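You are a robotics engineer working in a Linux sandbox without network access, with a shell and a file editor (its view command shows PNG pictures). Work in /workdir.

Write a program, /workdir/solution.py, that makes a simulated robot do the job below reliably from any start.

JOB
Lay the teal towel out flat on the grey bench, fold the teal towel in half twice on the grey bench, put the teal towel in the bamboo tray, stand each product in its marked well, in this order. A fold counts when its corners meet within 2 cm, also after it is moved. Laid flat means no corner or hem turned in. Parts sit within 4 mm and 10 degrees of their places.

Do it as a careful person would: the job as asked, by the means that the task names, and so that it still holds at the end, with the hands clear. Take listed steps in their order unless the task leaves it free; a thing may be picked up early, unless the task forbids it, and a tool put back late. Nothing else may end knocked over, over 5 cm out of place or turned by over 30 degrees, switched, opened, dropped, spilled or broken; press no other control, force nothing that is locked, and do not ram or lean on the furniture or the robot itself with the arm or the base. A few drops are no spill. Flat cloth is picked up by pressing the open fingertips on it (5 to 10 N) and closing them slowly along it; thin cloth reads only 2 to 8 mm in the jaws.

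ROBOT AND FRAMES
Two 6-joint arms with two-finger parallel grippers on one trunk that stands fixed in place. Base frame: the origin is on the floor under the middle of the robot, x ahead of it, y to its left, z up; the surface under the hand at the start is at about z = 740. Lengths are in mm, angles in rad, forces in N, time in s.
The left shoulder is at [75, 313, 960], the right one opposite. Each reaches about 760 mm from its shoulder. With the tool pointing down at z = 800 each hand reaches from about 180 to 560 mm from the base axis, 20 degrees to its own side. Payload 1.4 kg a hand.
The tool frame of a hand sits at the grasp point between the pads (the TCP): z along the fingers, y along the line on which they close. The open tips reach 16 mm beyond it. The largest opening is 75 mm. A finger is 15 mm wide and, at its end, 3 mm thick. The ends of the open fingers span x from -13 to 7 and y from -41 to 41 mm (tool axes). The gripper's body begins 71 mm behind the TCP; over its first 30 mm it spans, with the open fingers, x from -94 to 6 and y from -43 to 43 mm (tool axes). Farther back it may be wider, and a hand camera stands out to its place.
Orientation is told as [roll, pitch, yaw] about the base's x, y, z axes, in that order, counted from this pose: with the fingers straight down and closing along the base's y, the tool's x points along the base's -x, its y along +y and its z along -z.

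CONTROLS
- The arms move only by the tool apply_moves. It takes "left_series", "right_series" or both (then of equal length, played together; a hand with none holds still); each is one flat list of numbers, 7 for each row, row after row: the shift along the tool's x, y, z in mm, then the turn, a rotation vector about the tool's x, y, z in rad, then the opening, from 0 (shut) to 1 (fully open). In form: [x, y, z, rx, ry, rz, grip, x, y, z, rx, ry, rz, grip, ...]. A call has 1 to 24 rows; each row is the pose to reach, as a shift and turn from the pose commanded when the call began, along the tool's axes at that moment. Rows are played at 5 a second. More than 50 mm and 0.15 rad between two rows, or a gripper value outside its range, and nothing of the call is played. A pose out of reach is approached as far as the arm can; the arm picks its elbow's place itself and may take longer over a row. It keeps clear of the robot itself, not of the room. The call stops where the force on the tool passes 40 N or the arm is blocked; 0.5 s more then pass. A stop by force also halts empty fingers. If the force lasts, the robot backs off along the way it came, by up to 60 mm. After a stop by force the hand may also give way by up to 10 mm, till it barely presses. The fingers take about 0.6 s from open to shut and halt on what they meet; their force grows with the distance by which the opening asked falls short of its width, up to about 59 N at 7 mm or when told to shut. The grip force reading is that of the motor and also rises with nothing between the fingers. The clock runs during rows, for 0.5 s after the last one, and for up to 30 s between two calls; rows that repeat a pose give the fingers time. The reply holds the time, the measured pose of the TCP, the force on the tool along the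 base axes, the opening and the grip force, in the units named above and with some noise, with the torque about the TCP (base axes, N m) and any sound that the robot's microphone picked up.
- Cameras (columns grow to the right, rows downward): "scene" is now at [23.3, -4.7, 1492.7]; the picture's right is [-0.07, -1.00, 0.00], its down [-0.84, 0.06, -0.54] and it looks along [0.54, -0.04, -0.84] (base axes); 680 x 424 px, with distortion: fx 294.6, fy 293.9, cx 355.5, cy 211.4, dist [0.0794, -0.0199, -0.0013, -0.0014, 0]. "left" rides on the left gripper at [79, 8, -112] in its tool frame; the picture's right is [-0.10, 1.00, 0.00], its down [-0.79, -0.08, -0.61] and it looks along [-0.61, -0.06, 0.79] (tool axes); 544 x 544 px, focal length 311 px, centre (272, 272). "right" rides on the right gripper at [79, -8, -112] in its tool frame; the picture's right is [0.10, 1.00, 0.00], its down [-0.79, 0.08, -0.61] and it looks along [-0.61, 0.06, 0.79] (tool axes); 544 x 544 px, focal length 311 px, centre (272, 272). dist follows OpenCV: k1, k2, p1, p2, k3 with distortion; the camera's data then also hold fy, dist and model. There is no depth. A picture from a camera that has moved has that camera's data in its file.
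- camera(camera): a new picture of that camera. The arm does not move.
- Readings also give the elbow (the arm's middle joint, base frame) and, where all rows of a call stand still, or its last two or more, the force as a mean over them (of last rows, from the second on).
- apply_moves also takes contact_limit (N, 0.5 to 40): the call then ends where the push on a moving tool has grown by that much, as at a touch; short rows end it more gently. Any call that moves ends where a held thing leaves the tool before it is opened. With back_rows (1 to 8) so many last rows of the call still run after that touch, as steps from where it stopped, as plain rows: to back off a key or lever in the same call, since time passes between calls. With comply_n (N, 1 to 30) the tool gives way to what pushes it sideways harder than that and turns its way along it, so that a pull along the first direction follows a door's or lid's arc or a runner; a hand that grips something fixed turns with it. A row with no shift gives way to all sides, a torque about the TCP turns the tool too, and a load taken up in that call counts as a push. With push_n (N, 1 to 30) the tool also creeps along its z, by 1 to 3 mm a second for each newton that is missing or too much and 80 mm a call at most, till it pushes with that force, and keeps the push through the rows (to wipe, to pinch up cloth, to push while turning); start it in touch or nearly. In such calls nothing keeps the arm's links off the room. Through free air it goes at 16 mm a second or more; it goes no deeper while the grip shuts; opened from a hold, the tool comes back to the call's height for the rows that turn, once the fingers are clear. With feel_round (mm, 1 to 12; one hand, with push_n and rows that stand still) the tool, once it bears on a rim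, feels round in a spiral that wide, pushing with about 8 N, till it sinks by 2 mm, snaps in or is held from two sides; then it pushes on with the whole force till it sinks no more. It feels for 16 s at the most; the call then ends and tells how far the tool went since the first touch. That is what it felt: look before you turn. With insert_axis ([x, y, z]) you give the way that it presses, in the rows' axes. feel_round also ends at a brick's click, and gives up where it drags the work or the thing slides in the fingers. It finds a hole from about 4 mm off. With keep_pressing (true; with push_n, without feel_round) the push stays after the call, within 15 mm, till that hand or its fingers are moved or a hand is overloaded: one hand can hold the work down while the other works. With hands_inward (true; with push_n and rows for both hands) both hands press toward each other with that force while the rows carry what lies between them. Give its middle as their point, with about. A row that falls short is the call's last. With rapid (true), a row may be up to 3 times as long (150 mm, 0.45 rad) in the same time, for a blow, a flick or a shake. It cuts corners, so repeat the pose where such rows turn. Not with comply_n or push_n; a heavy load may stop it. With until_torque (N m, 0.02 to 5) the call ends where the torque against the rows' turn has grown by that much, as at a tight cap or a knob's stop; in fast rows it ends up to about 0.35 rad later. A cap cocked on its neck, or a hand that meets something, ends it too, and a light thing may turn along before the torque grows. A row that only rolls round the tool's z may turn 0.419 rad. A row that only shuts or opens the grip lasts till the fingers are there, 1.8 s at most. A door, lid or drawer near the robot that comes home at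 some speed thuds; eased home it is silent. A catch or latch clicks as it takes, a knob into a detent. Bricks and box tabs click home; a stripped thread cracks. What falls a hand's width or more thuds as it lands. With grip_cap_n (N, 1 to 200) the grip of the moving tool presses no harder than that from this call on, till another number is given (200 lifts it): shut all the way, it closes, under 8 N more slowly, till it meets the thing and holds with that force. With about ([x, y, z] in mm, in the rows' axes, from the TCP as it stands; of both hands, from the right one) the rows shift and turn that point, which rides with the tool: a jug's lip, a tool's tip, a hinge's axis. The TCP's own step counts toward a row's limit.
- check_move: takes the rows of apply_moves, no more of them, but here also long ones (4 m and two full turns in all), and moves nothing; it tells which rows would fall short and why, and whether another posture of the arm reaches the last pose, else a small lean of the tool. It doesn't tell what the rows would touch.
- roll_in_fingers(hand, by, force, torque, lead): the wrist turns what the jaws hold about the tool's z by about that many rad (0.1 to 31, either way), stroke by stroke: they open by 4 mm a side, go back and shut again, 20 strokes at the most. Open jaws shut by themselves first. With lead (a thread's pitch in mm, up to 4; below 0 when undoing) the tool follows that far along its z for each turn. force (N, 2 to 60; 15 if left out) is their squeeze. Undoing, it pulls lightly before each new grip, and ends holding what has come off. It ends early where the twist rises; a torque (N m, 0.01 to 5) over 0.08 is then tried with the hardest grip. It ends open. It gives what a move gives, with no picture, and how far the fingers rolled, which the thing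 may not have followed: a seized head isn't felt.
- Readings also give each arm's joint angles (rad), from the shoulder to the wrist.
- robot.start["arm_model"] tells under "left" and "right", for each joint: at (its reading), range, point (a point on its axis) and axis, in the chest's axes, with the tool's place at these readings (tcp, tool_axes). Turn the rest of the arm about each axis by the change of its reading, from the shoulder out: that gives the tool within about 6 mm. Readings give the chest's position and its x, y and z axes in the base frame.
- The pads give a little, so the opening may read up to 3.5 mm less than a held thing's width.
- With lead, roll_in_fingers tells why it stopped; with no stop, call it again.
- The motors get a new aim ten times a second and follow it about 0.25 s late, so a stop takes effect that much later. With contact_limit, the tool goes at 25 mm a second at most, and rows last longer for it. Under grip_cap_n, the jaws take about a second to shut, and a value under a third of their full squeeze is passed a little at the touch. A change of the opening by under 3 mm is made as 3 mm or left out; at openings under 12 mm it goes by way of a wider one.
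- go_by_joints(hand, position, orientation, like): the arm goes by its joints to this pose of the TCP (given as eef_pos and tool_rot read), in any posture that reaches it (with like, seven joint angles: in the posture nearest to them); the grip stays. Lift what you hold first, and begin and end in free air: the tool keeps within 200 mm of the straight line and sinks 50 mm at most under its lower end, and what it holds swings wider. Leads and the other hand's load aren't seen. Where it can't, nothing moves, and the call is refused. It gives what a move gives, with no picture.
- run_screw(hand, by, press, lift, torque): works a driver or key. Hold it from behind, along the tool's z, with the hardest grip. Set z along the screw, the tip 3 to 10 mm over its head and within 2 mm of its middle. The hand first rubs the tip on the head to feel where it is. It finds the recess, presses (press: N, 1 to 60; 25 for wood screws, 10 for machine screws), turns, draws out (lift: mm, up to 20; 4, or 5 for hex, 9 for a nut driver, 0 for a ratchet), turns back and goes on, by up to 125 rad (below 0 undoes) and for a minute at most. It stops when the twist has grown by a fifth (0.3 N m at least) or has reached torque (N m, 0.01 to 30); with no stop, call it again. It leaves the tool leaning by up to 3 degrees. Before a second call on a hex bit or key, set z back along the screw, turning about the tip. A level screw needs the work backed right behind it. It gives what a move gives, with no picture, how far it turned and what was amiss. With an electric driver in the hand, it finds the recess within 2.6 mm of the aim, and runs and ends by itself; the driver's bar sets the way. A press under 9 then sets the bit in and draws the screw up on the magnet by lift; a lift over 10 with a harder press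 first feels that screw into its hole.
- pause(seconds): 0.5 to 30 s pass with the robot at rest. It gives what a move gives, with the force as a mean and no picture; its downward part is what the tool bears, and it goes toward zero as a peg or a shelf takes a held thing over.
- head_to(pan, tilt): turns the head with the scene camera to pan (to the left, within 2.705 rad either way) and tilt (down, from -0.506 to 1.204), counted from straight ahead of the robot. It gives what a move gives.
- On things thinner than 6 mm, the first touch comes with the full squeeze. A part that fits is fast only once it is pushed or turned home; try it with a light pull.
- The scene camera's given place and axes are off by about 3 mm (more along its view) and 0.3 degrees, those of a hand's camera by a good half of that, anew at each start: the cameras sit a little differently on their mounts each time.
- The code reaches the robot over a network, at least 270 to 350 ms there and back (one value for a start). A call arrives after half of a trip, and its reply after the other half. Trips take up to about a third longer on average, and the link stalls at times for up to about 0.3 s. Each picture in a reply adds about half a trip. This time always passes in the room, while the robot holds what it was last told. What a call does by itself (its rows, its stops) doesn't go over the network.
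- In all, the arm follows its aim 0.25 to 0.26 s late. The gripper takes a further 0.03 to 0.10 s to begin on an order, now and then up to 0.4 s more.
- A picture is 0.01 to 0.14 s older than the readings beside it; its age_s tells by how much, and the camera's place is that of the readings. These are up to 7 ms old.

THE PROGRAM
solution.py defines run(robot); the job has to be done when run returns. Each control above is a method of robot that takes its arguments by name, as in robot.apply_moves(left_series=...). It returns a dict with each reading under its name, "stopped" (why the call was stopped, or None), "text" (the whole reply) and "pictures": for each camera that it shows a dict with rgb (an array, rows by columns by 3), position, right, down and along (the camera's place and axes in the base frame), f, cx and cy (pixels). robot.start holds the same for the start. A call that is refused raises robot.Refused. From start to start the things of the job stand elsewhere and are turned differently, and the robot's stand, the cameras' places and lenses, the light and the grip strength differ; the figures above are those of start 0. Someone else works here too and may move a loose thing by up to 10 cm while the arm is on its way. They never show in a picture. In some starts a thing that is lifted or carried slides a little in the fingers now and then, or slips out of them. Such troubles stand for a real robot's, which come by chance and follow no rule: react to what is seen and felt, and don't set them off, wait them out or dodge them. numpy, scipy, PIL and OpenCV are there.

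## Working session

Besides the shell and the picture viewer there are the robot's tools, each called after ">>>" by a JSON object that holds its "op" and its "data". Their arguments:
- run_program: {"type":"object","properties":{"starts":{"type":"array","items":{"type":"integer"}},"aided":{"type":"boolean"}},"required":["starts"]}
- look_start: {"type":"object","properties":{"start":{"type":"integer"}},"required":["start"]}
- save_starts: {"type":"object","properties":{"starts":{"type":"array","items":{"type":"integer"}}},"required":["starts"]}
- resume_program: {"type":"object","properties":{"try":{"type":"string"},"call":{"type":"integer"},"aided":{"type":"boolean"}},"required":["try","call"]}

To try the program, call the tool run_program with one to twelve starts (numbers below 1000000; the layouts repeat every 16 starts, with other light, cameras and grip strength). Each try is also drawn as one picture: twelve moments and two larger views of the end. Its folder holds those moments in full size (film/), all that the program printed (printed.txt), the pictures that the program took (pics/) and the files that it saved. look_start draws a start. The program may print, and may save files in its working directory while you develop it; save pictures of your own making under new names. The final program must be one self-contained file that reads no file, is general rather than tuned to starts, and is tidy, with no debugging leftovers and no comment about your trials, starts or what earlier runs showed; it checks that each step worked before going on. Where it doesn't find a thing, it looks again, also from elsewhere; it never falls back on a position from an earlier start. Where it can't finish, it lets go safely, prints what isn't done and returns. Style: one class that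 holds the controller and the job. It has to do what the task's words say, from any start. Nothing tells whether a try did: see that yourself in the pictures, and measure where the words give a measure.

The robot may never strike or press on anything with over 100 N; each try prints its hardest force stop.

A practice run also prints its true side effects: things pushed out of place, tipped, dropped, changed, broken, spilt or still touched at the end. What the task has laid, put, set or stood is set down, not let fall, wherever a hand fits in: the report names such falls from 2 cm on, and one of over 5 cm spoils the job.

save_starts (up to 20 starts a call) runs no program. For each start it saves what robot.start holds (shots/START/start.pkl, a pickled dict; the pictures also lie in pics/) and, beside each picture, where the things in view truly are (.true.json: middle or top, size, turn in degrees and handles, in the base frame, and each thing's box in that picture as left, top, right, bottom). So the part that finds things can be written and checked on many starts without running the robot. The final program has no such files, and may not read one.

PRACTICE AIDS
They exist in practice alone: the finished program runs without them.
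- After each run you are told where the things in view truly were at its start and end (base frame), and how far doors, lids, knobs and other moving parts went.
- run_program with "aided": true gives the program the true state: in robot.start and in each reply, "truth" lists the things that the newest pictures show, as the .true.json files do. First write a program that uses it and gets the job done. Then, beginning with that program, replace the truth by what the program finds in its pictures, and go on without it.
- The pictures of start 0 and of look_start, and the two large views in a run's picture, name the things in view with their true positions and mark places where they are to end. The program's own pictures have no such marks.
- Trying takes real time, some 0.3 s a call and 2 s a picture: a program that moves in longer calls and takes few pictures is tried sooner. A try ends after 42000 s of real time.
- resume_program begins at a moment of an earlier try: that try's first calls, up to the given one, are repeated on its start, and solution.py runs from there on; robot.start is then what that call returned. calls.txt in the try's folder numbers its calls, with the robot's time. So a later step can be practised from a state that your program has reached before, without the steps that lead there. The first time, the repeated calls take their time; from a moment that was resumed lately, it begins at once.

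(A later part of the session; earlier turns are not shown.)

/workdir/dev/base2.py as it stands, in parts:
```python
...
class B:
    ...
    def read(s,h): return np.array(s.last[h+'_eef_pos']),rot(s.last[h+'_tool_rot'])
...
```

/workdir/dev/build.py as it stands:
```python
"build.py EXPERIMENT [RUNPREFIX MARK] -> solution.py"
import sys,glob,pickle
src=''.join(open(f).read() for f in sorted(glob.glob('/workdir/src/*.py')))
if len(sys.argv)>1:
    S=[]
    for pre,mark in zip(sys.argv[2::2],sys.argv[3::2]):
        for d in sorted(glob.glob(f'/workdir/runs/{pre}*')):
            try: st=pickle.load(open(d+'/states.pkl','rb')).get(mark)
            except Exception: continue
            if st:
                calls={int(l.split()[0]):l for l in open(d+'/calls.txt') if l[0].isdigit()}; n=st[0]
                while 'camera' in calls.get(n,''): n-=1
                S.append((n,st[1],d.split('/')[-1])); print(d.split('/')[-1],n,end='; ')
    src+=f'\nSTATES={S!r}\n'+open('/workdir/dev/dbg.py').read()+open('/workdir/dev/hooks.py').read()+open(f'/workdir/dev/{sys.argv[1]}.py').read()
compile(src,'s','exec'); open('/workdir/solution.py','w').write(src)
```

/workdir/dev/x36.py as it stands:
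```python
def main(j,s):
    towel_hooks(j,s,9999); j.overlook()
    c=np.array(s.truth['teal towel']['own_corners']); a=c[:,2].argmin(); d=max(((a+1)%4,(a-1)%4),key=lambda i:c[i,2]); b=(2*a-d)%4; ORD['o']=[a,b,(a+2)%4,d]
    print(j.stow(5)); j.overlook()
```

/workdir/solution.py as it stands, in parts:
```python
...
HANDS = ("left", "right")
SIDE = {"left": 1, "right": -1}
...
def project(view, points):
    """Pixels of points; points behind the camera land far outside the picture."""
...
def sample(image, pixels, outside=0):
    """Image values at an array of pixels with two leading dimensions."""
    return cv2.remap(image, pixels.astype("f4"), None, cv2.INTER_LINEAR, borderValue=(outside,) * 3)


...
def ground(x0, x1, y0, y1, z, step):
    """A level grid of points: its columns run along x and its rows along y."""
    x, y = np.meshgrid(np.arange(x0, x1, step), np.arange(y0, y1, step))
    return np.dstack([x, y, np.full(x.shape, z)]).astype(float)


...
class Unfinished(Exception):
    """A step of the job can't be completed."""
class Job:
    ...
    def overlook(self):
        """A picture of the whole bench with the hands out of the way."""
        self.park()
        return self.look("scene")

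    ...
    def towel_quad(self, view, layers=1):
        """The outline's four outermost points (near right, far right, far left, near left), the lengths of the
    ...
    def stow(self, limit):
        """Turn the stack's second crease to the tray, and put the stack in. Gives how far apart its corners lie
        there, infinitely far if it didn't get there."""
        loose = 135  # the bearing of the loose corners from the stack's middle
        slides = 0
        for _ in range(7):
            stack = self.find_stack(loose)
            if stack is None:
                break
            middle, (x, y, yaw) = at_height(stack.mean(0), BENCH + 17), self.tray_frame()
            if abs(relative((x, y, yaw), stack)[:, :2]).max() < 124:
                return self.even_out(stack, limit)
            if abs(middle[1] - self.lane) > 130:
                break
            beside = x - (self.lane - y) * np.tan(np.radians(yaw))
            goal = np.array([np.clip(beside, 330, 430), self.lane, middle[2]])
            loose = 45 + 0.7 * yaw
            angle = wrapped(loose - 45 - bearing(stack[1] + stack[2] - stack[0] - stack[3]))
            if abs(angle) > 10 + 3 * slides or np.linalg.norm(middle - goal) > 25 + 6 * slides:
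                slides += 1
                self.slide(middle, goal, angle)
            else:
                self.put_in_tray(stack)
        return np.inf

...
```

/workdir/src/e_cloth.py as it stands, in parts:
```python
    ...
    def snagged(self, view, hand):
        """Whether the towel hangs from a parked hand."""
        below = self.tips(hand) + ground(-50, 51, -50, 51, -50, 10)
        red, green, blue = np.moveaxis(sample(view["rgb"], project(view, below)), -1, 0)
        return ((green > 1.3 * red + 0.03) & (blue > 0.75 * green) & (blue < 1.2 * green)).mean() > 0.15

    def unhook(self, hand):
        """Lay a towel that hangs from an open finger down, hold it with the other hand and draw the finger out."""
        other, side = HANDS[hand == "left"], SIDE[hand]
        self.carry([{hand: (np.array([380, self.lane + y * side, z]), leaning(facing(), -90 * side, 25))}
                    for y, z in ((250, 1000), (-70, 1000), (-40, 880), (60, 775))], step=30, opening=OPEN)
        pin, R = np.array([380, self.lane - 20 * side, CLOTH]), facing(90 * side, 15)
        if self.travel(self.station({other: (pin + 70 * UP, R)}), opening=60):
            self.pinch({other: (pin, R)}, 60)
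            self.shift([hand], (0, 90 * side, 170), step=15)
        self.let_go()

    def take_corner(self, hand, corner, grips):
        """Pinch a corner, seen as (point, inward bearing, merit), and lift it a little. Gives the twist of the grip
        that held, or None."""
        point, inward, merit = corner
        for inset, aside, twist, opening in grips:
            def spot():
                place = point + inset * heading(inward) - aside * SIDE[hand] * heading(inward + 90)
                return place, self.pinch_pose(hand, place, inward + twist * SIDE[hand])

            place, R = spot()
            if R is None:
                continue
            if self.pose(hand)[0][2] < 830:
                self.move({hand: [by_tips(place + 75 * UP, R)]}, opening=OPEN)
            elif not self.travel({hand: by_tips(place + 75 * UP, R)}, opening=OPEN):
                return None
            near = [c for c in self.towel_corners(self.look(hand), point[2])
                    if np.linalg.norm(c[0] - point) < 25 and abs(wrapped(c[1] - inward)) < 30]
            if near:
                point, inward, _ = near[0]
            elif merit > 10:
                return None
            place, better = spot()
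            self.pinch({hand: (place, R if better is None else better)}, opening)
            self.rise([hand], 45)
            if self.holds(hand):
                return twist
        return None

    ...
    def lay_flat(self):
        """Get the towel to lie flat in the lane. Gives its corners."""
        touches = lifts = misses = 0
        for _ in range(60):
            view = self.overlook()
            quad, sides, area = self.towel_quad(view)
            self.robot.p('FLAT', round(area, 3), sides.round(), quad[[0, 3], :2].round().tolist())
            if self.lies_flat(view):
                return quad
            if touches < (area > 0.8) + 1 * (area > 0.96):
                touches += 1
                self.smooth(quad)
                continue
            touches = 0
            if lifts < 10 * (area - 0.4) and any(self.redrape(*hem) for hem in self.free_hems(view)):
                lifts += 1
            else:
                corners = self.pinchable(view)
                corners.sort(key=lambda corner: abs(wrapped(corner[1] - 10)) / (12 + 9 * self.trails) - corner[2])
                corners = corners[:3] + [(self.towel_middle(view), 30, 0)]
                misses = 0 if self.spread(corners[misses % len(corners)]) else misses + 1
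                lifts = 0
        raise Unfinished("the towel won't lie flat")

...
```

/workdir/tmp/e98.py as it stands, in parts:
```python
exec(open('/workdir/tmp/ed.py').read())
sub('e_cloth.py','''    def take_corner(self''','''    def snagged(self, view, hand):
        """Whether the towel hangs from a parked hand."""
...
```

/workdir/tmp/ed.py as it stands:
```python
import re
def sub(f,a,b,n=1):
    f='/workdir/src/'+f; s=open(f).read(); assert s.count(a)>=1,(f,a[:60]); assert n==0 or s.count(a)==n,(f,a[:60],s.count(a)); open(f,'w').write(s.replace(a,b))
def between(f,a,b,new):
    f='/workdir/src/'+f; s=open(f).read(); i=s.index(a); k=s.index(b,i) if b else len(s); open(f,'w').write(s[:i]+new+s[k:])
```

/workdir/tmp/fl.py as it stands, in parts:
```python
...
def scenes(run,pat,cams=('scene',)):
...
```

```bash
cd /workdir && python3 - <<'EOF'
exec(open('/workdir/tmp/ed.py').read())
between('e_cloth.py','    def unhook(','    def take_corner(self','')
sub('e_cloth.py','''            view = self.overlook()
            quad, sides, area = self.towel_quad(view)
''','''            view = self.overlook()
            if any(self.snagged(view, hand) for hand in HANDS):
                raise Unfinished("the towel is caught on a finger")
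            quad, sides, area = self.towel_quad(view)
''')
EOF
cat > tmp/a7.py <<'EOF'
exec(open('/workdir/tmp/fl.py').read().split("if __name")[0])
import glob
for r in range(222,234):
    o=[]
    for j,v in scenes(f'096_{r}:0','overlook/lay_flat'):
        for h in HANDS:
            red, green, blue = np.moveaxis(sample(v["rgb"], project(v, np.array([260,470*SIDE[h],944]) + ground(-50, 51, -50, 51, -50, 10))), -1, 0)
            o.append(((green > 1.3 * red + 0.03) & (blue > 0.75 * green) & (blue < 1.2 * green)).mean())
    print(r,round(max(o),3),end='; ')
EOF
python3 tmp/a7.py; cat dev/x28.py; python3 dev/build.py x36 086_start216 tw181; sed -i 's/loose = 135 /loose = 45 /; s/print(j.stow(5))/print(j.stow(50))/' solution.py
```

```text
222 0.0; 223 0.0; 224 0.0; 225 0.0; 226 0.0; 227 0.0; 228 0.0; 229 0.0; 230 0.0; 231 0.0; 232 0.0; 233 0.0; def tru(s,name):
    t=next(t for k,t in s.truth.items() if 'small '+name in k); c=s.truth['facial caddy']
    return np.array(t['centre'])-placed([*c['centre'][:2],c['yaw']],(*WELLS[name][:2],CADDY_TOP+SHAPES[name][1]/2)),t['tilt']
def hooks(j,s):
    def note(name,off=None,axis=None,held=None,share=None,slack=None):
        t,tilt=tru(s,name)
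        if off is None: s.p('PLUNGE',t,tilt); s.__dict__['tries']=s.__dict__.get('tries',0)+1; return
        mid=off+SHAPES[name][1]/2*(axis-UP)
        s.p('NOTE',name,'foot',off,'true',t,'ERR',mid-t,'tilt',round(np.degrees(np.arccos(min(1,axis[2]))),1),tilt,'held',held[:3],round(share,2),slack[:3],np.degrees(slack[3:]),j.things['caddy'])
    def found(name,pose,scores):
        t=next(t for k,t in s.truth.items() if 'small '+name in k)
        s.p('FOUND',name,pose[:3]-t['centre'],round(np.degrees(np.arccos(pose[5]))),t['tilt'],scores.round(2).tolist())
    def done(name,tilt,ok):
        t,a=tru(s,name); good=abs(t[2]+14)<2 and a<5
        print(name[:2],s.__dict__.pop('tries',0),*([] if ok and good else [ok,t.round(),a]),end='|'); s.mark('done '+name)
        if j.reading['clock']>ORD['t']+700: raise RuntimeError('long')
    s.__dict__.update(note=note,found=found,done=done)
def main(j,s):
    global SHOW_TOWEL
    towel_hooks(j,s,620); hooks(j,s)
    j.calibrate(); s.mark('cal')
    try: print(j.do_towel(),int(j.reading['clock']),end=' ')
    except RuntimeError: print('LONG',end=' ')
    s.mark('stowed'); SHOW_TOWEL=False; ORD['t']=j.reading['clock']
    j.stand_products(); j.park(); print('END',int(j.reading['clock']))
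086_start216 180; 
```

>>> {"op": "resume_program", "data": {"try": "086_start216", "call": 180, "aided": true}}

```text
start 216: the program ran to its end; ended at 507 s after 37 calls; force stops 0; side effects: none; picture: runs/103_start216/film.png
truly, at the start (base frame, mm): teal towel middle [404.0, 1.0, 758.0], its own corners [[280.0, -23.0, 743.0], [403.0, -98.0, 743.0], [526.0, -28.0, 743.0], [370.0, 110.0, 743.0]], 35% lying open; grey bench top [600.0, -55.0, 740.0], turned -90.0 degrees; facial tray top [355.0, -404.0, 745.0], turned -66.0 degrees; facial caddy middle [671.0, 267.0, 750.0], turned -168.0 degrees; small cleanser bottle middle [465.0, 250.0, 792.0], turned -95.0 degrees; small toner bottle middle [459.0, 182.0, 788.0], turned -95.0 degrees; small serum bottle middle [471.0, 318.0, 781.0], turned -95.0 degrees; small mask jar middle [391.0, 188.0, 769.0], turned -95.0 degrees; small cream jar middle [403.0, 324.0, 768.0], turned -95.0 degrees; small eye gel vial middle [397.0, 256.0, 776.0], turned -95.0 degrees; goods board middle [431.0, 253.0, 744.0], turned -95.0 degrees; bamboo tray middle [355.0, -404.0, 751.0], turned -66.0 degrees
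truly, at the end (base frame, mm): teal towel middle [349.0, -366.0, 757.0], its own corners [[389.0, -277.0, 748.0], [384.0, -270.0, 753.0], [390.0, -268.0, 759.0], [393.0, -277.0, 773.0]], 27% lying open; grey bench top [600.0, -55.0, 740.0], turned -90.0 degrees; facial tray top [355.0, -404.0, 745.0], turned -66.0 degrees; facial caddy middle [671.0, 267.0, 750.0], turned -168.0 degrees; small cleanser bottle middle [465.0, 250.0, 792.0], turned -95.0 degrees; small toner bottle middle [459.0, 182.0, 788.0], turned -95.0 degrees; small serum bottle middle [471.0, 318.0, 781.0], turned -95.0 degrees; small mask jar middle [391.0, 188.0, 769.0], turned -95.0 degrees; small cream jar middle [403.0, 324.0, 768.0], turned -95.0 degrees; small eye gel vial middle [397.0, 256.0, 776.0], turned -95.0 degrees; bamboo tray middle [355.0, -404.0, 751.0], turned -66.0 degrees; goods board middle [431.0, 253.0, 744.0], turned -95.0 degrees
TRAY [[8,-1],[14,6],[-2,5]] 16 m17 h8|A95 D93/90 z781|TRAY [[8,-2],[8,5],[-2,4]] 11 m10 h-5|A102 D101/100 z775|10.079999999999993
```

```bash
cd /workdir && cp -r src src_bak_103 && python3 dev/build.py x28
```

```text
(no output)
```

>>> {"op": "run_program", "data": {"starts": [234,235,236,237,238,239,240,241,242,243,247], "aided": true}}

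```text
start 234: the program ran to its end; ended at 971 s after 382 calls; force stops 0; side effects: none; picture: runs/104_start234/film.png
truly, at the start (base frame, mm): teal towel middle [404.0, 1.0, 758.0], its own corners [[280.0, -23.0, 743.0], [403.0, -98.0, 743.0], [526.0, -28.0, 743.0], [370.0, 110.0, 743.0]], 35% lying open; grey bench top [600.0, -55.0, 740.0], turned -90.0 degrees; facial tray top [419.0, -454.0, 745.0], turned -70.0 degrees; facial caddy middle [663.0, 120.0, 750.0], turned -77.0 degrees; small cleanser bottle middle [473.0, 244.0, 792.0], turned -85.0 degrees; small toner bottle middle [478.0, 176.0, 788.0], turned -85.0 degrees; small serum bottle middle [452.0, 385.0, 752.0], turned -176.0 degrees; small mask jar middle [411.0, 170.0, 769.0], turned -85.0 degrees; small cream jar middle [399.0, 306.0, 768.0], turned -85.0 degrees; small eye gel vial middle [405.0, 238.0, 776.0], turned -85.0 degrees; goods board middle [439.0, 241.0, 744.0], turned -85.0 degrees; bamboo tray middle [419.0, -454.0, 751.0], turned -70.0 degrees
truly, at the end (base frame, mm): teal towel middle [443.0, 39.0, 752.0], its own corners [[425.0, -82.0, 743.0], [467.0, 88.0, 743.0], [251.0, 99.0, 745.0], [545.0, 130.0, 743.0]], 46% lying open; grey bench top [600.0, -55.0, 740.0], turned -90.0 degrees; facial tray top [419.0, -454.0, 745.0], turned -70.0 degrees; facial caddy middle [663.0, 121.0, 750.0], turned -77.0 degrees; small cleanser bottle middle [687.0, 192.0, 790.0], turned -107.0 degrees; small toner bottle middle [701.0, 130.0, 786.0], turned -143.0 degrees; small serum bottle middle [716.0, 66.0, 779.0], turned 27.0 degrees; small mask jar middle [627.0, 178.0, 767.0], turned -136.0 degrees; small cream jar middle [641.0, 115.0, 766.0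], turned -103.0 degrees; small eye gel vial middle [655.0, 52.0, 774.0], turned -118.0 degrees; bamboo tray middle [419.0, -454.0, 751.0], turned -70.0 degrees; goods board middle [439.0, 241.0, 744.0], turned -85.0 degrees
 33 R21/5n1+L25/4 79 D2:1,4 32 R18/4n1..-L3/6 84  93 D177:3,4 98  100 f1 [[5,-8],[-10,-24]] m28r41:4 l41:4 AGAIN 493  84  88 D178:8,6 85  87 D-178:7,4 84  90 D1:4,1 44 LONG se 1|to 1|ey 1|cr 1|ma 1|cl 1|END 971

start 235: the program ran to its end; ended at 526 s after 213 calls; force stops 0; side effects: none; picture: runs/104_start235/film.png
truly, at the start (base frame, mm): teal towel middle [404.0, 1.0, 758.0], its own corners [[280.0, -23.0, 743.0], [403.0, -98.0, 743.0], [526.0, -28.0, 743.0], [370.0, 110.0, 743.0]], 35% lying open; grey bench top [600.0, -55.0, 740.0], turned -90.0 degrees; facial tray top [324.0, -349.0, 745.0], turned -85.0 degrees; facial caddy middle [637.0, 150.0, 750.0], turned 8.0 degrees; small cleanser bottle middle [469.0, 241.0, 792.0], turned -84.0 degrees; small toner bottle middle [476.0, 174.0, 788.0], turned -84.0 degrees; small serum bottle middle [453.0, 383.0, 752.0], turned -172.0 degrees; small mask jar middle [408.0, 167.0, 769.0], turned -84.0 degrees; small cream jar middle [394.0, 302.0, 768.0], turned -84.0 degrees; small eye gel vial middle [401.0, 235.0, 776.0], turned -84.0 degrees; goods board middle [435.0, 238.0, 744.0], turned -84.0 degrees; bamboo tray middle [324.0, -349.0, 751.0], turned -85.0 degrees
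truly, at the end (base frame, mm): teal towel middle [310.0, -53.0, 751.0], its own corners [[256.0, 70.0, 743.0], [426.0, 103.0, 743.0], [370.0, -125.0, 743.0], [308.0, -163.0, 781.0]], 56% lying open; grey bench top [600.0, -55.0, 740.0], turned -90.0 degrees; facial tray top [324.0, -349.0, 745.0], turned -85.0 degrees; facial caddy middle [638.0, 150.0, 750.0], turned 9.0 degrees; small cleanser bottle middle [469.0, 241.0, 792.0], turned -84.0 degrees; small toner bottle middle [476.0, 174.0, 788.0], turned -84.0 degrees; small serum bottle middle [453.0, 383.0, 752.0], turned -172.0 degrees; small mask jar middle [408.0, 167.0, 769.0], turned -84.0 degrees; small cream jar middle [394.0, 302.0, 768.0], turned -84.0 degrees; small eye gel vial middle [401.0, 235.0, 776.0], turned -84.0 degrees; bamboo tray middle [324.0, -349.0, 751.0], turned -85.0 degrees; goods board middle [435.0, 238.0, 744.0], turned -84.0 degrees
 33 R18/4n1+L26/4 91  97 f1 [[0,-12],[-10,-14]] m19 m16|g7,7 [[0,-11],[2,-6],[-6,2]] 14 m7 h11|TRAY [[0,-9],[0,-4],[-10,6]] 18 m41 h-72|A112 D104/101 z785|r38:0 r43:0 r48:3 R10/3n1+R13/3n1+R4/3n1.-R9/3n1.-L7/4AGAIN 478  56 EXC TypeError('slice indices must be integers or None or have an __index__ method')

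start 236: the program ran to its end; ended at 899 s after 375 calls; force stops 0; side effects: none; picture: runs/104_start236/film.png
truly, at the start (base frame, mm): teal towel middle [404.0, -49.0, 758.0], its own corners [[280.0, -73.0, 743.0], [403.0, -148.0, 743.0], [526.0, -78.0, 743.0], [370.0, 60.0, 743.0]], 35% lying open; grey bench top [600.0, -105.0, 740.0], turned -90.0 degrees; facial tray top [448.0, -420.0, 745.0], turned -120.0 degrees; facial caddy middle [647.0, 178.0, 750.0], turned 140.0 degrees; small cleanser bottle middle [469.0, 192.0, 792.0], turned -101.0 degrees; small toner bottle middle [456.0, 125.0, 788.0], turned -101.0 degrees; small serum bottle middle [482.0, 258.0, 781.0], turned -101.0 degrees; small mask jar middle [390.0, 137.0, 769.0], turned -101.0 degrees; small cream jar middle [415.0, 271.0, 768.0], turned -101.0 degrees; small eye gel vial middle [402.0, 204.0, 776.0], turned -101.0 degrees; goods board middle [436.0, 198.0, 744.0], turned -101.0 degrees; bamboo tray middle [448.0, -420.0, 751.0], turned -120.0 degrees
truly, at the end (base frame, mm): teal towel middle [475.0, -383.0, 758.0], its own corners [[571.0, -363.0, 754.0], [570.0, -362.0, 749.0], [569.0, -373.0, 787.0], [568.0, -361.0, 762.0]], 25% lying open; grey bench top [600.0, -105.0, 740.0], turned -90.0 degrees; facial tray top [448.0, -420.0, 745.0], turned -120.0 degrees; facial caddy middle [647.0, 179.0, 750.0], turned 140.0 degrees; small cleanser bottle middle [673.0, 107.0, 790.0], turned -64.0 degrees; small toner bottle middle [624.0, 150.0, 786.0], turned -132.0 degrees; small serum bottle middle [573.0, 189.0, 779.0], turned -88.0 degrees; small mask jar middle [713.0, 157.0, 767.0], turned -93.0 degrees; small cream jar middle [663.0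, 196.0, 766.0], turned -106.0 degrees; small eye gel vial middle [614.0, 239.0, 774.0], turned -71.0 degrees; bamboo tray middle [448.0, -420.0, 751.0], turned -120.0 degrees; goods board middle [436.0, 198.0, 744.0], turned -101.0 degrees
 33 R17/4n1+L18/4 95  98 AGAIN 161  63 D-1:4,4 98 f1 [[11,-36],[-24,-14]] m29r41:6 r34:5 l41:5 AGAIN 324  77 D176:5,5 99 f1 [[7,3],[-11,-4]] m16 m4|g6,12 [[8,1],[3,-3],[-10,3]] 17 m16 h10|TRAY [[2,2],[3,-1],[-14,5]] 18 m14 h-28|A108 D95/96 z781|TRAY [[0,1],[0,-2],[-10,4]] 12 m9 h-45|A111 D101/102 z790|True 589 ma 1|cl 1|cr 1|se 1|to 1|ey 1|END 898

start 237: the program ran to its end; ended at 1180 s after 489 calls; force stops 0; side effects: none; picture: runs/104_start237/film.png
truly, at the start (base frame, mm): teal towel middle [404.0, 101.0, 758.0], its own corners [[280.0, 77.0, 743.0], [403.0, 2.0, 743.0], [526.0, 72.0, 743.0], [370.0, 210.0, 743.0]], 35% lying open; grey bench top [600.0, 45.0, 740.0], turned -90.0 degrees; facial tray top [360.0, -261.0, 745.0], turned -110.0 degrees; facial caddy middle [668.0, 263.0, 750.0], turned 71.0 degrees; small cleanser bottle middle [466.0, 339.0, 792.0], turned -94.0 degrees; small toner bottle middle [461.0, 271.0, 788.0], turned -94.0 degrees; small serum bottle middle [471.0, 407.0, 781.0], turned -94.0 degrees; small mask jar middle [393.0, 276.0, 769.0], turned -94.0 degrees; small cream jar middle [373.0, 459.0, 764.0], turned 179.0 degrees; small eye gel vial middle [398.0, 344.0, 776.0], turned -94.0 degrees; bamboo tray middle [360.0, -261.0, 751.0], turned -110.0 degrees; goods board middle [432.0, 341.0, 744.0], turned -94.0 degrees
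truly, at the end (base frame, mm): teal towel middle [342.0, 50.0, 750.0], its own corners [[496.0, 150.0, 743.0], [290.0, -2.0, 780.0], [237.0, -43.0, 743.0], [321.0, 208.0, 752.0]], 50% lying open; grey bench top [600.0, 45.0, 740.0], turned -90.0 degrees; facial tray top [360.0, -261.0, 745.0], turned -110.0 degrees; facial caddy middle [669.0, 263.0, 750.0], turned 71.0 degrees; small cleanser bottle middle [613.0, 214.0, 790.0], turned -89.0 degrees; small toner bottle middle [632.0, 277.0, 786.0], turned -153.0 degrees; small serum bottle middle [656.0, 335.0, 779.0], turned -45.0 degrees; small mask jar middle [672.0, 195.0, 767.0], turned -61.0 degrees; small cream jar middle [691.0, 254.0, 766.0], turned 165.0 degrees; small eye gel vial middle [714.0, 314.0, 774.0], turned -81.0 degrees; goods board middle [432.0, 341.0, 744.0], turned -94.0 degrees; bamboo tray middle [360.0, -261.0, 751.0], turned -110.0 degrees
 33 R17/5n1+L21/5 93  98 f1 [[5,0],[-8,13]] m20 m4|g5,8 [[4,2],[-9,17],[-6,-2]] 20 m21 h-5| [[4,0],[24,16],[6,4]] 29 m22 h36|r38:5 l41:5 AGAIN 326  85  90 D-166:3,4 98 f1 [[-5,-36],[-6,-20]] m24r41:8 r34:3 l41:4 AGAIN 502  83  94 D-174:4,5 98 f1 [[-2,-6],[-3,-18]] m19 m8|g5,11 [[-7,-4],[22,-14],[-12,9]] 41 m41 h16| [[-5,-4],[31,-21],[-7,10]] 49 m45 h20|r38:5 l41:5 AGAIN 824  48 LONG ey 1|cr 0 True [-319.  204.  -16.] 18|cr 1|ma 1|se 1|to 1|cl 1|END 1179

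start 238: the program ran to its end; ended at 726 s after 294 calls; force stops 0; side effects: none; picture: runs/104_start238/film.png
truly, at the start (base frame, mm): teal towel middle [404.0, 1.0, 758.0], its own corners [[280.0, -23.0, 743.0], [403.0, -98.0, 743.0], [526.0, -28.0, 743.0], [370.0, 110.0, 743.0]], 35% lying open; grey bench top [600.0, -55.0, 740.0], turned -90.0 degrees; facial caddy middle [658.0, 205.0, 750.0], turned 89.0 degrees; small cleanser bottle middle [487.0, 266.0, 792.0], turned -91.0 degrees; small toner bottle middle [486.0, 198.0, 788.0], turned -91.0 degrees; small serum bottle middle [488.0, 334.0, 781.0], turned -91.0 degrees; small mask jar middle [418.0, 199.0, 769.0], turned -91.0 degrees; small cream jar middle [420.0, 335.0, 768.0], turned -91.0 degrees; small eye gel vial middle [419.0, 267.0, 776.0], turned -91.0 degrees; goods board middle [453.0, 267.0, 744.0], turned -91.0 degrees
truly, at the end (base frame, mm): teal towel middle [436.0, -417.0, 757.0], its own corners [[495.0, -334.0, 749.0], [494.0, -328.0, 755.0], [486.0, -329.0, 763.0], [492.0, -340.0, 770.0]], 26% lying open; grey bench top [600.0, -55.0, 740.0], turned -90.0 degrees; facial tray top [448.0, -449.0, 745.0], turned -80.0 degrees; facial caddy middle [658.0, 205.0, 750.0], turned 89.0 degrees; small cleanser bottle middle [620.0, 141.0, 790.0], turned -63.0 degrees; small toner bottle middle [621.0, 206.0, 786.0], turned -147.0 degrees; small serum bottle middle [623.0, 269.0, 779.0], turned -18.0 degrees; small mask jar middle [682.0, 141.0, 767.0], turned -90.0 degrees; small cream jar middle [683.0, 203.0, 766.0], turned -125.0 degrees; small eye gel vial middle [685.0, 270.0, 774.0], turned -89.0 degrees; bamboo tray middle [448.0, -449.0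, 751.0], turned -80.0 degrees; goods board middle [453.0, 267.0, 744.0], turned -91.0 degrees
 33 R19/4n1+L19/4 87  94 D-175:4,5s 89  98 f1 [[5,-2],[-4,1]] m11 m6|g10,12 [[6,1],[6,-7],[-6,-7]] 14 m16 h4|TRAY [[6,1],[10,-6],[-3,-6]] 14 m13 h6|A102 D98/96 z779|TRAY [[6,1],[7,-7],[-2,-6]] 11 m11 h-1|A105 D102/99 z777|TRAY [[6,1],[7,-7],[-5,-4]] 13 m12 h-6|A105 D100/98 z777|True 413 ma 1|cr 1|ey 1|se 1|to 1|cl 1|END 726

start 239: the program ran to its end; ended at 715 s after 297 calls; force stops 0; side effects: none; picture: runs/104_start239/film.png
truly, at the start (base frame, mm): teal towel middle [404.0, 1.0, 758.0], its own corners [[280.0, -23.0, 743.0], [403.0, -98.0, 743.0], [526.0, -28.0, 743.0], [370.0, 110.0, 743.0]], 35% lying open; grey bench top [600.0, -55.0, 740.0], turned -90.0 degrees; facial tray top [351.0, -432.0, 745.0], turned -81.0 degrees; facial caddy middle [666.0, 119.0, 750.0], turned 67.0 degrees; small cleanser bottle middle [485.0, 246.0, 792.0], turned -91.0 degrees; small toner bottle middle [484.0, 178.0, 788.0], turned -91.0 degrees; small serum bottle middle [486.0, 314.0, 781.0], turned -91.0 degrees; small mask jar middle [416.0, 179.0, 769.0], turned -91.0 degrees; small cream jar middle [418.0, 315.0, 768.0], turned -91.0 degrees; small eye gel vial middle [417.0, 247.0, 776.0], turned -91.0 degrees; goods board middle [451.0, 247.0, 744.0], turned -91.0 degrees; bamboo tray middle [351.0, -432.0, 751.0], turned -81.0 degrees
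truly, at the end (base frame, mm): teal towel middle [348.0, -386.0, 758.0], its own corners [[398.0, -312.0, 748.0], [404.0, -305.0, 754.0], [412.0, -303.0, 759.0], [413.0, -310.0, 773.0]], 26% lying open; grey bench top [600.0, -55.0, 740.0], turned -90.0 degrees; facial tray top [350.0, -425.0, 745.0], turned -82.0 degrees; facial caddy middle [666.0, 119.0, 750.0], turned 67.0 degrees; small cleanser bottle middle [607.0, 73.0, 790.0], turned -67.0 degrees; small toner bottle middle [631.0, 132.0, 786.0], turned -151.0 degrees; small serum bottle middle [655.0, 192.0, 779.0], turned -44.0 degrees; small mask jar middle [664.0, 49.0, 767.0], turned -94.0 degrees; small cream jar middle [687.0, 109.0, 766.0], turned -91.0 degrees; small eye gel vial middle [713.0, 167.0, 774.0], turned -93.0 degrees; bamboo tray middle [350.0, -425.0, 751.0], turned -82.0 degrees; goods board middle [451.0, 247.0, 744.0], turned -91.0 degrees
 33 R20/4n1+L22/4 82  94 D-176:4,5s 97  100 f1 [[6,4],[-8,6]] m13 m2|g7,8 [[8,6],[14,12],[4,6]] 18 m15 h17|TRAY [[5,7],[12,18],[-5,13]] 21 m18 h14|A93 D90/85 z782|TRAY [[5,8],[5,16],[-2,15]] 17 m7 h-1|A105 D105/104 z781|True 374 ey 1|cr 1|ma 1|se 1|to 2|cl 1|END 714

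start 240: the program ran to its end; ended at 748 s after 299 calls; force stops 0; side effects: none; picture: runs/104_start240/film.png
truly, at the start (base frame, mm): teal towel middle [404.0, 1.0, 758.0], its own corners [[280.0, -23.0, 743.0], [403.0, -98.0, 743.0], [526.0, -28.0, 743.0], [370.0, 110.0, 743.0]], 35% lying open; grey bench top [600.0, -55.0, 740.0], turned -90.0 degrees; facial tray top [399.0, -414.0, 745.0], turned -112.0 degrees; facial caddy middle [657.0, 210.0, 750.0], turned 38.0 degrees; small cleanser bottle middle [472.0, 266.0, 792.0], turned -85.0 degrees; small toner bottle middle [478.0, 199.0, 788.0], turned -85.0 degrees; small serum bottle middle [467.0, 334.0, 781.0], turned -85.0 degrees; small mask jar middle [410.0, 193.0, 769.0], turned -85.0 degrees; small cream jar middle [399.0, 329.0, 768.0], turned -85.0 degrees; small eye gel vial middle [405.0, 261.0, 776.0], turned -85.0 degrees; goods board middle [439.0, 264.0, 744.0], turned -85.0 degrees
truly, at the end (base frame, mm): teal towel middle [436.0, -337.0, 757.0], its own corners [[522.0, -295.0, 748.0], [527.0, -293.0, 754.0], [521.0, -290.0, 760.0], [525.0, -299.0, 771.0]], 26% lying open; grey bench top [600.0, -55.0, 740.0], turned -90.0 degrees; facial tray top [418.0, -369.0, 745.0], turned -112.0 degrees; facial caddy middle [657.0, 211.0, 750.0], turned 38.0 degrees; small cleanser bottle middle [585.0, 200.0, 790.0], turned -92.0 degrees; small toner bottle middle [635.0, 241.0, 786.0], turned -138.0 degrees; small serum bottle middle [685.0, 279.0, 779.0], turned -32.0 degrees; small mask jar middle [623.0, 152.0, 767.0], turned -81.0 degrees; small cream jar middle [673.0, 191.0, 766.0], turned -99.0 degrees; small eye gel vial middle [724.0, 231.0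, 774.0], turned -86.0 degrees; bamboo tray middle [418.0, -369.0, 751.0], turned -112.0 degrees; goods board middle [439.0, 264.0, 744.0], turned -85.0 degrees
 33 R19/4n1+L29/4 82  92 D-175:5,5s 97 f1 [[5,5],[-5,5]] m11 m6|g6,8 [[4,7],[13,0],[-2,-8]] 17 m18 h17| [[3,5],[14,1],[2,1]] 14 m14 h18|TRAY [[4,5],[16,5],[-5,3]] 21 m21 h10|A91 D87/84 z780|TRAY [[3,5],[11,2],[-9,3]] 19 m19 h0|A99 D91/89 z777|TRAY [[3,4],[5,-2],[-3,4]] 10 m7 h-33|A108 D105/103 z779|True 441 ey 1|cr 1|se 1|ma 1|to 1|cl 1|END 747

start 241: the program ran to its end; ended at 573 s after 242 calls; force stops 0; side effects: none; picture: runs/104_start241/film.png
truly, at the start (base frame, mm): teal towel middle [404.0, 1.0, 758.0], its own corners [[280.0, -23.0, 743.0], [403.0, -98.0, 743.0], [526.0, -28.0, 743.0], [370.0, 110.0, 743.0]], 35% lying open; grey bench top [600.0, -55.0, 740.0], turned -90.0 degrees; facial tray top [405.0, -368.0, 745.0], turned -71.0 degrees; facial caddy middle [634.0, 233.0, 750.0], turned 106.0 degrees; small cleanser bottle middle [462.0, 247.0, 792.0], turned -90.0 degrees; small toner bottle middle [463.0, 179.0, 788.0], turned -90.0 degrees; small serum bottle middle [461.0, 315.0, 781.0], turned -90.0 degrees; small mask jar middle [395.0, 178.0, 769.0], turned -90.0 degrees; small cream jar middle [393.0, 314.0, 768.0], turned -90.0 degrees; small eye gel vial middle [394.0, 246.0, 776.0], turned -90.0 degrees; goods board middle [428.0, 247.0, 744.0], turned -90.0 degrees; bamboo tray middle [405.0, -368.0, 751.0], turned -71.0 degrees
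truly, at the end (base frame, mm): teal towel middle [378.0, -274.0, 762.0], its own corners [[429.0, -206.0, 757.0], [420.0, -202.0, 757.0], [427.0, -192.0, 789.0], [426.0, -199.0, 748.0]], 24% lying open; grey bench top [600.0, -55.0, 740.0], turned -90.0 degrees; facial tray top [392.0, -329.0, 745.0], turned -70.0 degrees; facial caddy middle [634.0, 233.0, 750.0], turned 106.0 degrees; small cleanser bottle middle [462.0, 247.0, 792.0], turned -90.0 degrees; small toner bottle middle [463.0, 179.0, 788.0], turned -90.0 degrees; small serum bottle middle [461.0, 315.0, 781.0], turned -90.0 degrees; small mask jar middle [395.0, 178.0, 769.0], turned -90.0 degrees; small cream jar middle [393.0, 314.0, 768.0], turned -90.0 degrees; small eye gel vial middle [394.0, 246.0, 776.0], turned -90.0 degrees; bamboo tray middle [392.0, -329.0, 751.0], turned -70.0 degrees; goods board middle [428.0, 247.0, 744.0], turned -90.0 degrees
 33 R17/5n1+L22/4 93  98 f1 [[2,-9],[-14,-2]] m18 m11|g6,9 [[6,-7],[-8,3],[-17,7]] 26 m26 h-6| [[6,-8],[-5,5],[-13,10]] 26 m27 h-15|r38:5 l41:4 AGAIN 313  88  94 D-171:4,5 98 f1 [[5,4],[-9,-7]] m14 m5|g6,9 [[5,4],[8,-6],[-4,-5]] 13 m15 h13|TRAY [[4,2],[10,-5],[-11,4]] 23 m21 h2|A71 D60/58 z783|AGAIN 571  21 EXC TypeError('slice indices must be integers or None or have an __index__ method')

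start 242: the program ran to its end; ended at 939 s after 372 calls; force stops 0; side effects: none; picture: runs/104_start242/film.png
truly, at the start (base frame, mm): teal towel middle [404.0, 1.0, 758.0], its own corners [[280.0, -23.0, 743.0], [403.0, -98.0, 743.0], [526.0, -28.0, 743.0], [370.0, 110.0, 743.0]], 35% lying open; grey bench top [600.0, -55.0, 740.0], turned -90.0 degrees; facial tray top [350.0, -352.0, 745.0], turned -75.0 degrees; facial caddy middle [654.0, 155.0, 750.0], turned 75.0 degrees; small cleanser bottle middle [466.0, 233.0, 792.0], turned -92.0 degrees; small toner bottle middle [464.0, 165.0, 788.0], turned -92.0 degrees; small serum bottle middle [467.0, 301.0, 781.0], turned -92.0 degrees; small mask jar middle [396.0, 167.0, 769.0], turned -92.0 degrees; small cream jar middle [399.0, 303.0, 768.0], turned -92.0 degrees; small eye gel vial middle [398.0, 235.0, 776.0], turned -92.0 degrees; bamboo tray middle [350.0, -352.0, 751.0], turned -75.0 degrees; goods board middle [432.0, 234.0, 744.0], turned -92.0 degrees
truly, at the end (base frame, mm): teal towel middle [404.0, -15.0, 744.0], its own corners [[531.0, 162.0, 743.0], [581.0, -152.0, 743.0], [272.0, -186.0, 743.0], [227.0, 117.0, 749.0]], 98% lying open; grey bench top [600.0, -55.0, 740.0], turned -90.0 degrees; facial tray top [337.0, -306.0, 745.0], turned -73.0 degrees; facial caddy middle [654.0, 155.0, 750.0], turned 75.0 degrees; small cleanser bottle middle [602.0, 103.0, 790.0], turned -62.0 degrees; small toner bottle middle [618.0, 166.0, 786.0], turned -147.0 degrees; small serum bottle middle [635.0, 226.0, 779.0], turned -39.0 degrees; small mask jar middle [661.0, 86.0, 767.0], turned -69.0 degrees; small cream jar middle [678.0, 147.0, 766.0],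 turned -87.0 degrees; small eye gel vial middle [696.0, 211.0, 774.0], turned -89.0 degrees; bamboo tray middle [337.0, -306.0, 751.0], turned -73.0 degrees; goods board middle [432.0, 234.0, 744.0], turned -92.0 degrees
 34 R18/5n1+L26/5 94  99 f1 [[8,-55],[-19,-22]] m47r41:0 r46:5 l41:4 AGAIN 240  84  90 D-179:4,7 98  101 f1 [[9,-4],[-12,-1]] m15 m14|g5,8 [[9,-4],[12,-3],[-23,-6]] 35 m36 h-7| [[10,-5],[12,-2],[-4,-1]] 16 m16 h17|TRAY [[8,-3],[11,2],[-8,5]] 19 m19 h4|A70 D62/128 z777|r38:5 R10/5n1..+L-1/4AGAIN 630  98 LONG ey 1|cr 1|ma 1|se 1|to 1|cl 1|END 938

start 243: the program ran to its end; ended at 751 s after 307 calls; force stops 0; side effects: none; picture: runs/104_start243/film.png
truly, at the start (base frame, mm): teal towel middle [404.0, 1.0, 758.0], its own corners [[280.0, -23.0, 743.0], [403.0, -98.0, 743.0], [526.0, -28.0, 743.0], [370.0, 110.0, 743.0]], 35% lying open; grey bench top [600.0, -55.0, 740.0], turned -90.0 degrees; facial caddy middle [641.0, 126.0, 750.0], turned -130.0 degrees; small cleanser bottle middle [475.0, 276.0, 792.0], turned -84.0 degrees; small toner bottle middle [482.0, 208.0, 788.0], turned -84.0 degrees; small serum bottle middle [467.0, 343.0, 781.0], turned -84.0 degrees; small mask jar middle [415.0, 201.0, 769.0], turned -84.0 degrees; small cream jar middle [399.0, 336.0, 768.0], turned -84.0 degrees; small eye gel vial middle [407.0, 268.0, 776.0], turned -84.0 degrees; goods board middle [441.0, 272.0, 744.0], turned -84.0 degrees
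truly, at the end (base frame, mm): teal towel middle [453.0, -403.0, 757.0], its own corners [[549.0, -375.0, 748.0], [550.0, -372.0, 754.0], [549.0, -371.0, 772.0], [544.0, -379.0, 778.0]], 26% lying open; grey bench top [600.0, -55.0, 740.0], turned -90.0 degrees; facial tray top [434.0, -433.0, 745.0], turned -121.0 degrees; facial caddy middle [639.0, 124.0, 750.0], turned -129.0 degrees; small cleanser bottle middle [709.0, 148.0, 790.0], turned -93.0 degrees; small toner bottle middle [669.0, 99.0, 786.0], turned -89.0 degrees; small serum bottle middle [628.0, 49.0, 779.0], turned -94.0 degrees; small mask jar middle [662.0, 187.0, 767.0], turned -77.0 degrees; small cream jar middle [621.0, 138.0, 766.0], turned -66.0 degrees; small eye gel vial middle [581.0, 90.0, 774.0], turned -103.0 degrees; bamboo tray middle [434.0, -433.0, 751.0], turned -121.0 degrees; goods board middle [441.0, 272.0, 744.0], turned -84.0 degrees
 33 R21/6n1+L28/5 81  90 D2:5,4 99 f1 [[3,-5],[-6,4]] m10 m11|g7,12 [[3,0],[6,-3],[-3,-10]] 11 m15 h4|TRAY [[6,1],[8,2],[-7,-4]] 16 m20 h-6|A103 D95/91 z781|TRAY [[3,0],[4,-2],[-6,-3]] 9 m12 h-18|A109 D103/101 z778|True 426 ma 1|cl 1|cr 1|to 1|se 1|ey 1|END 751

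start 247: the program ran to its end; ended at 425 s after 178 calls; force stops 0; side effects: none; picture: runs/104_start247/film.png
truly, at the start (base frame, mm): teal towel middle [404.0, 1.0, 758.0], its own corners [[280.0, -23.0, 743.0], [403.0, -98.0, 743.0], [526.0, -28.0, 743.0], [370.0, 110.0, 743.0]], 35% lying open; grey bench top [600.0, -55.0, 740.0], turned -90.0 degrees; facial tray top [343.0, -437.0, 745.0], turned -107.0 degrees; facial caddy middle [676.0, 226.0, 750.0], turned -130.0 degrees; small cleanser bottle middle [477.0, 212.0, 792.0], turned -97.0 degrees; small toner bottle middle [470.0, 144.0, 788.0], turned -97.0 degrees; small serum bottle middle [494.0, 355.0, 773.0], turned -131.0 degrees; small mask jar middle [402.0, 152.0, 769.0], turned -97.0 degrees; small cream jar middle [418.0, 287.0, 768.0], turned -97.0 degrees; small eye gel vial middle [410.0, 219.0, 776.0], turned -97.0 degrees; goods board middle [444.0, 216.0, 744.0], turned -97.0 degrees; bamboo tray middle [343.0, -437.0, 751.0], turned -107.0 degrees
truly, at the end (base frame, mm): teal towel middle [359.0, -403.0, 759.0], its own corners [[437.0, -349.0, 748.0], [439.0, -349.0, 753.0], [450.0, -352.0, 764.0], [458.0, -359.0, 776.0]], 27% lying open; grey bench top [600.0, -55.0, 740.0], turned -90.0 degrees; facial tray top [343.0, -437.0, 745.0], turned -107.0 degrees; facial caddy middle [676.0, 226.0, 750.0], turned -130.0 degrees; small cleanser bottle middle [477.0, 212.0, 792.0], turned -97.0 degrees; small toner bottle middle [470.0, 144.0, 788.0], turned -97.0 degrees; small serum bottle middle [494.0, 355.0, 773.0], turned -131.0 degrees; small mask jar middle [402.0, 152.0, 769.0], turned -97.0 degrees; small cream jar middle [418.0, 287.0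, 768.0], turned -97.0 degrees; small eye gel vial middle [410.0, 220.0, 776.0], turned -97.0 degrees; bamboo tray middle [343.0, -437.0, 751.0], turned -107.0 degrees; goods board middle [444.0, 216.0, 744.0], turned -97.0 degrees
 33 R17/5n1+L25/5 93  98 f1 [[5,-3],[-11,-11]] m16 m12|g7,9 [[4,0],[9,-12],[-8,-1]] 19 m17 h0|TRAY [[1,1],[6,-8],[-8,-2]] 15 m13 h2|A108 D100/98 z784|TRAY [[2,0],[5,-10],[-1,-2]] 11 m39 h-49|A110 D108/107 z784|r38:1 r43:1 r48:6 r41:6 r34:1 EXC TypeError('slice indices must be integers or None or have an __index__ method')
```

```bash
cd /workdir; ls runs | tail -2; for r in 240 241 242 239 238; do echo $r; grep "push_stack\|drape/put" runs/104_start$r/out.txt | cut -c1-170; done
```

```text
104_start243
104_start247
240
143 347.8 carry/drape/put_in_tray r tips [ 450.1 -322.1  814.4] err [ 0.8  4.5 -4.3] [ 0.9  0.1 -1.2] F [3.7, 0.2, -0.2] gap 8.0
144 352.6 carry/drape/put_in_tray r tips [ 400.2 -459.4  772. ] err [ 1.9 -5.7  2.2] [-2.  -0.4 -0.4] F [-0.7, 1.8, 1.0] gap 8.0
149 363.8 carry/travel/push_stack r tips [ 391.8 -525.5  789.4] err [ 1.4 -1.5  4.4] [-0.1 -0.2  0.2] F [0.4, -1.3, 0.9] gap 75.0
150 369.6 carry/push_stack/even_out r tips [ 412.3 -463.3  761.4] err [-1.1 -1.7 -5. ] [-0.5  0.7 -0.1] F [-0.8, 0.9, -1.4] gap 75.0
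151 372.0 carry/push_stack/even_out r tips [ 410.9 -461.9  800.3] err [-2.5 -0.3 -5.2] [-0.5  0.8 -0.1] F [-2.1, 0.4, -0.8] gap 75.0
156 389.0 carry/travel/push_stack r tips [ 433.4 -430.5  896.2] err [1.4 0.9 0.1] [-0.1 -0.6  0.6] F [-7.2, 3.9, -2.1] gap 75.0
157 392.5 carry/travel/push_stack r tips [ 397.6 -501.1  786.8] err [-0.5 -0.8  1.8] [-0.2  0.1  0.3] F [0.7, -1.0, 0.5] gap 75.0
158 398.2 carry/push_stack/even_out r tips [ 423.4 -433.9  758. ] err [-1.   1.1 -5.4] [ 0.   0.5 -0.1] F [0.2, -0.2, -1.5] gap 75.0
159 400.9 carry/push_stack/even_out r tips [ 423.9 -435.1  802.5] err [-0.6  0.  -5.7] [-0.1  0.2  0. ] F [0.6, -0.2, -1.9] gap 75.0
164 417.9 carry/travel/push_stack r tips [ 433.4 -419.6  896.5] err [0.6 0.7 0.5] [-0.1 -0.2  0.5] F [-1.2, 0.7, -1.0] gap 75.0
165 421.3 carry/travel/push_stack r tips [ 398.6 -488.3  787.8] err [ 1.5 -1.1  2.8] [-0.2  0.2  0.2] F [0.2, -0.1, 1.0] gap 75.0
166 427.0 carry/push_stack/even_out r tips [ 425.9 -413.8  748.3] err [ 0.9 -0.4 -2.9] [-0.4  0.3 -0. ] F [2.2, -0.9, 0.4] gap 75.0
167 430.0 carry/push_stack/even_out r tips [ 423.6 -413.9  802.3] err [-1.4 -0.5 -4.9] [-0.4  0.3 -0. ] F [-0.2, -0.4, -1.5] gap 75.0
241
223 522.5 carry/drape/put_in_tray r tips [ 380.6 -310.5  815.1] err [-2.6  0.   0.1] [-0.  -0.  -1.7] F [-0.5, 1.5, 0.1] gap 8.4
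224 526.8 carry/drape/put_in_tray r tips [ 419.9 -414.8  772.4] err [ 2.5 -8.1  2.6] [-2.7 -0.6 -0.3] F [-1.9, -0.1, 0.8] gap 8.4
229 537.8 carry/travel/push_stack r tips [ 445.  -470.9  788.8] err [-1.5 -2.1  3.8] [-0.5  0.  -0.3] F [-1.5, 0.6, 1.2] gap 74.4
230 543.4 carry/push_stack/even_out r tips [ 423.7 -405.6  762.1] err [-2.  -1.2 -4.9] [-0.7  0.5 -0.4] F [1.0, 0.5, -1.1] gap 74.4
231 545.8 carry/push_stack/even_out r tips [ 423.6 -405.9  801.3] err [-2.1 -1.5 -4.9] [-0.6  0.8 -0.4] F [0.3, -0.1, -1.7] gap 74.4
236 558.9 carry/travel/push_stack r tips [ 433.1 -423.7  785.5] err [-0.9  0.9  0.5] [-0.4  0.1 -0.1] F [-4.6, 2.8, 1.9] gap 74.4
237 564.5 carry/push_stack/even_out r tips [ 404.7 -345.9  754.4] err [-2.4 -0.  -4.7] [-0.1  0.6 -0.5] F [-4.9, 1.9, -0.4] gap 74.4
238 567.4 carry/push_stack/even_out r tips [ 405.9 -345.6  805.2] err [-1.2  0.3 -4.3] [-0.1  0.5 -0.5] F [1.1, -0.6, -1.0] gap 74.4
242
202 500.6 carry/drape/put_in_tray r tips [ 327.4 -289.6  811.3] err [-1.3  3.9 -3.7] [ 0.6 -0.3 -1.3] F [1.2, 1.8, -0.4] gap 8.0
203 504.9 carry/drape/put_in_tray r tips [ 357.5 -399.2  769.8] err [ 2.3 -7.1  0. ] [-2.2 -0.4  0.2] F [-0.3, -0.9, 1.8] gap 7.8
208 515.5 carry/travel/push_stack r tips [ 382.1 -459.2  785.4] err [ 3.2 -2.7  0.4] [-0.1 -0.5  0.1] F [-0.2, -0.7, 0.9] gap 75.0
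209 521.2 carry/push_stack/even_out r tips [ 358.5 -389.3  759.2] err [ 0.4  0.8 -5.6] [-0.1 -0.  -0.1] F [0.8, 0.0, -1.2] gap 75.0
210 523.9 carry/push_stack/even_out r tips [ 357.1 -388.7  804.8] err [-1.   1.4 -4.9] [ 0.1  0.4 -0.1] F [0.8, -0.3, -0.8] gap 75.0
239
135 320.8 carry/drape/put_in_tray r tips [ 337.5 -337.7  817.5] err [-1.   0.5 -1.3] [-0.1 -0.1 -1. ] F [-2.4, 0.4, -0.6] gap 8.9
136 325.7 carry/drape/put_in_tray r tips [ 361.8 -479.5  773.8] err [ 2.3 -6.1  3.9] [-1.7 -0.8 -0. ] F [-2.2, 0.5, 1.7] gap 8.7
141 336.2 carry/travel/push_stack r tips [ 383.7 -540.4  789.1] err [ 1.5 -1.9  4.1] [-0.2 -0.3  0.2] F [-0.7, 0.3, 0.7] gap 75.0
142 341.9 carry/push_stack/even_out r tips [ 368.8 -473.   763. ] err [-1.6 -1.1 -3.7] [-0.5  0.6 -0.1] F [-0.4, 0.1, -1.3] gap 75.0
143 344.4 carry/push_stack/even_out r tips [ 369.  -472.6  801.4] err [-1.4 -0.7 -4.5] [-0.5  0.5 -0.1] F [-0.4, 1.1, -0.9] gap 75.0
148 358.0 carry/travel/push_stack r tips [ 375.8 -512.7  787.4] err [-1.  -2.4  2.4] [-0.3 -0.2  0.2] F [6.1, -3.9, -0.8] gap 75.0
149 363.7 carry/push_stack/even_out r tips [ 367.3 -447.8  764.4] err [-2.  -0.4 -4. ] [-0.1  0.1 -0.2] F [-0.4, -0.5, -1.0] gap 75.0
150 366.2 carry/push_stack/even_out r tips [ 368.8 -447.6  804.4] err [-0.5 -0.3 -3.1] [ 0.   0.3 -0.1] F [0.8, -0.3, -0.5] gap 75.0
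238
137 325.4 carry/drape/put_in_tray r tips [ 432.6 -331.   814.2] err [-1.4 -0.2 -4.5] [ 0.1  0.4 -2.2] F [9.4, 2.0, -1.6] gap 7.8
138 330.5 carry/drape/put_in_tray r tips [ 458.7 -497.   772.8] err [-2.9 -8.2  3. ] [-2.1  0.1 -1. ] F [8.7, -4.7, -0.2] gap 7.8
143 342.1 carry/travel/push_stack r tips [ 473.2 -560.6  788.2] err [-6.2 -5.2  3.2] [-0.4  0.2 -0.9] F [-9.4, 8.0, -0.1] gap 74.9
144 347.8 carry/push_stack/even_out r tips [ 468.9 -487.8  757.7] err [-5.3 -2.9 -4.3] [-0.5  0.9 -0.7] F [-3.4, 1.7, -0.9] gap 74.9
145 350.4 carry/push_stack/even_out r tips [ 470.  -487.8  801.9] err [-4.2 -2.9 -4.9] [-0.6  0.9 -0.7] F [-1.2, 0.3, -1.5] gap 74.9
150 366.6 carry/travel/push_stack r tips [ 472.8 -470.9  896.9] err [-3.  -1.1  0.9] [-0.4  0.2 -0.4] F [2.0, -1.0, -0.2] gap 74.9
151 369.3 carry/travel/push_stack r tips [ 468.  -531.8  786.5] err [-4.6 -2.3  1.5] [-0.5  0.3 -0.9] F [0.5, 0.1, 0.6] gap 74.9
152 375.0 carry/push_stack/even_out r tips [ 463.3 -479.6  775.3] err [-5.5 -2.1 -5.1] [-0.2  0.7 -1.1] F [-3.1, 2.1, -0.9] gap 74.9
153 377.1 carry/push_stack/even_out r tips [ 463.7 -479.2  803. ] err [-5.2 -1.7 -5.5] [-0.2  0.7 -1.1] F [-0.7, 0.0, -0.5] gap 74.9
158 393.4 carry/travel/push_stack r tips [ 471.6 -464.   896.8] err [-2.2 -1.4  0.8] [-0.6  0.3 -0.4] F [-8.4, 4.3, -2.3] gap 74.9
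159 396.1 carry/travel/push_stack r tips [ 466.1 -523.4  788.9] err [-3.6 -3.4  3.9] [-0.6  0.3 -0.6] F [3.9, -3.4, 0.1] gap 74.9
160 401.8 carry/push_stack/even_out r tips [ 460.7 -472.3  777.6] err [-4.7 -1.8 -6.1] [-0.2  0.8 -0.6] F [1.7, -0.5, -1.1] gap 74.9
161 403.7 carry/push_stack/even_out r tips [ 460.4 -472.3  801. ] err [-5.  -1.8 -5.1] [-0.2  0.8 -0.6] F [0.3, 0.9, -0.2] gap 74.9
```

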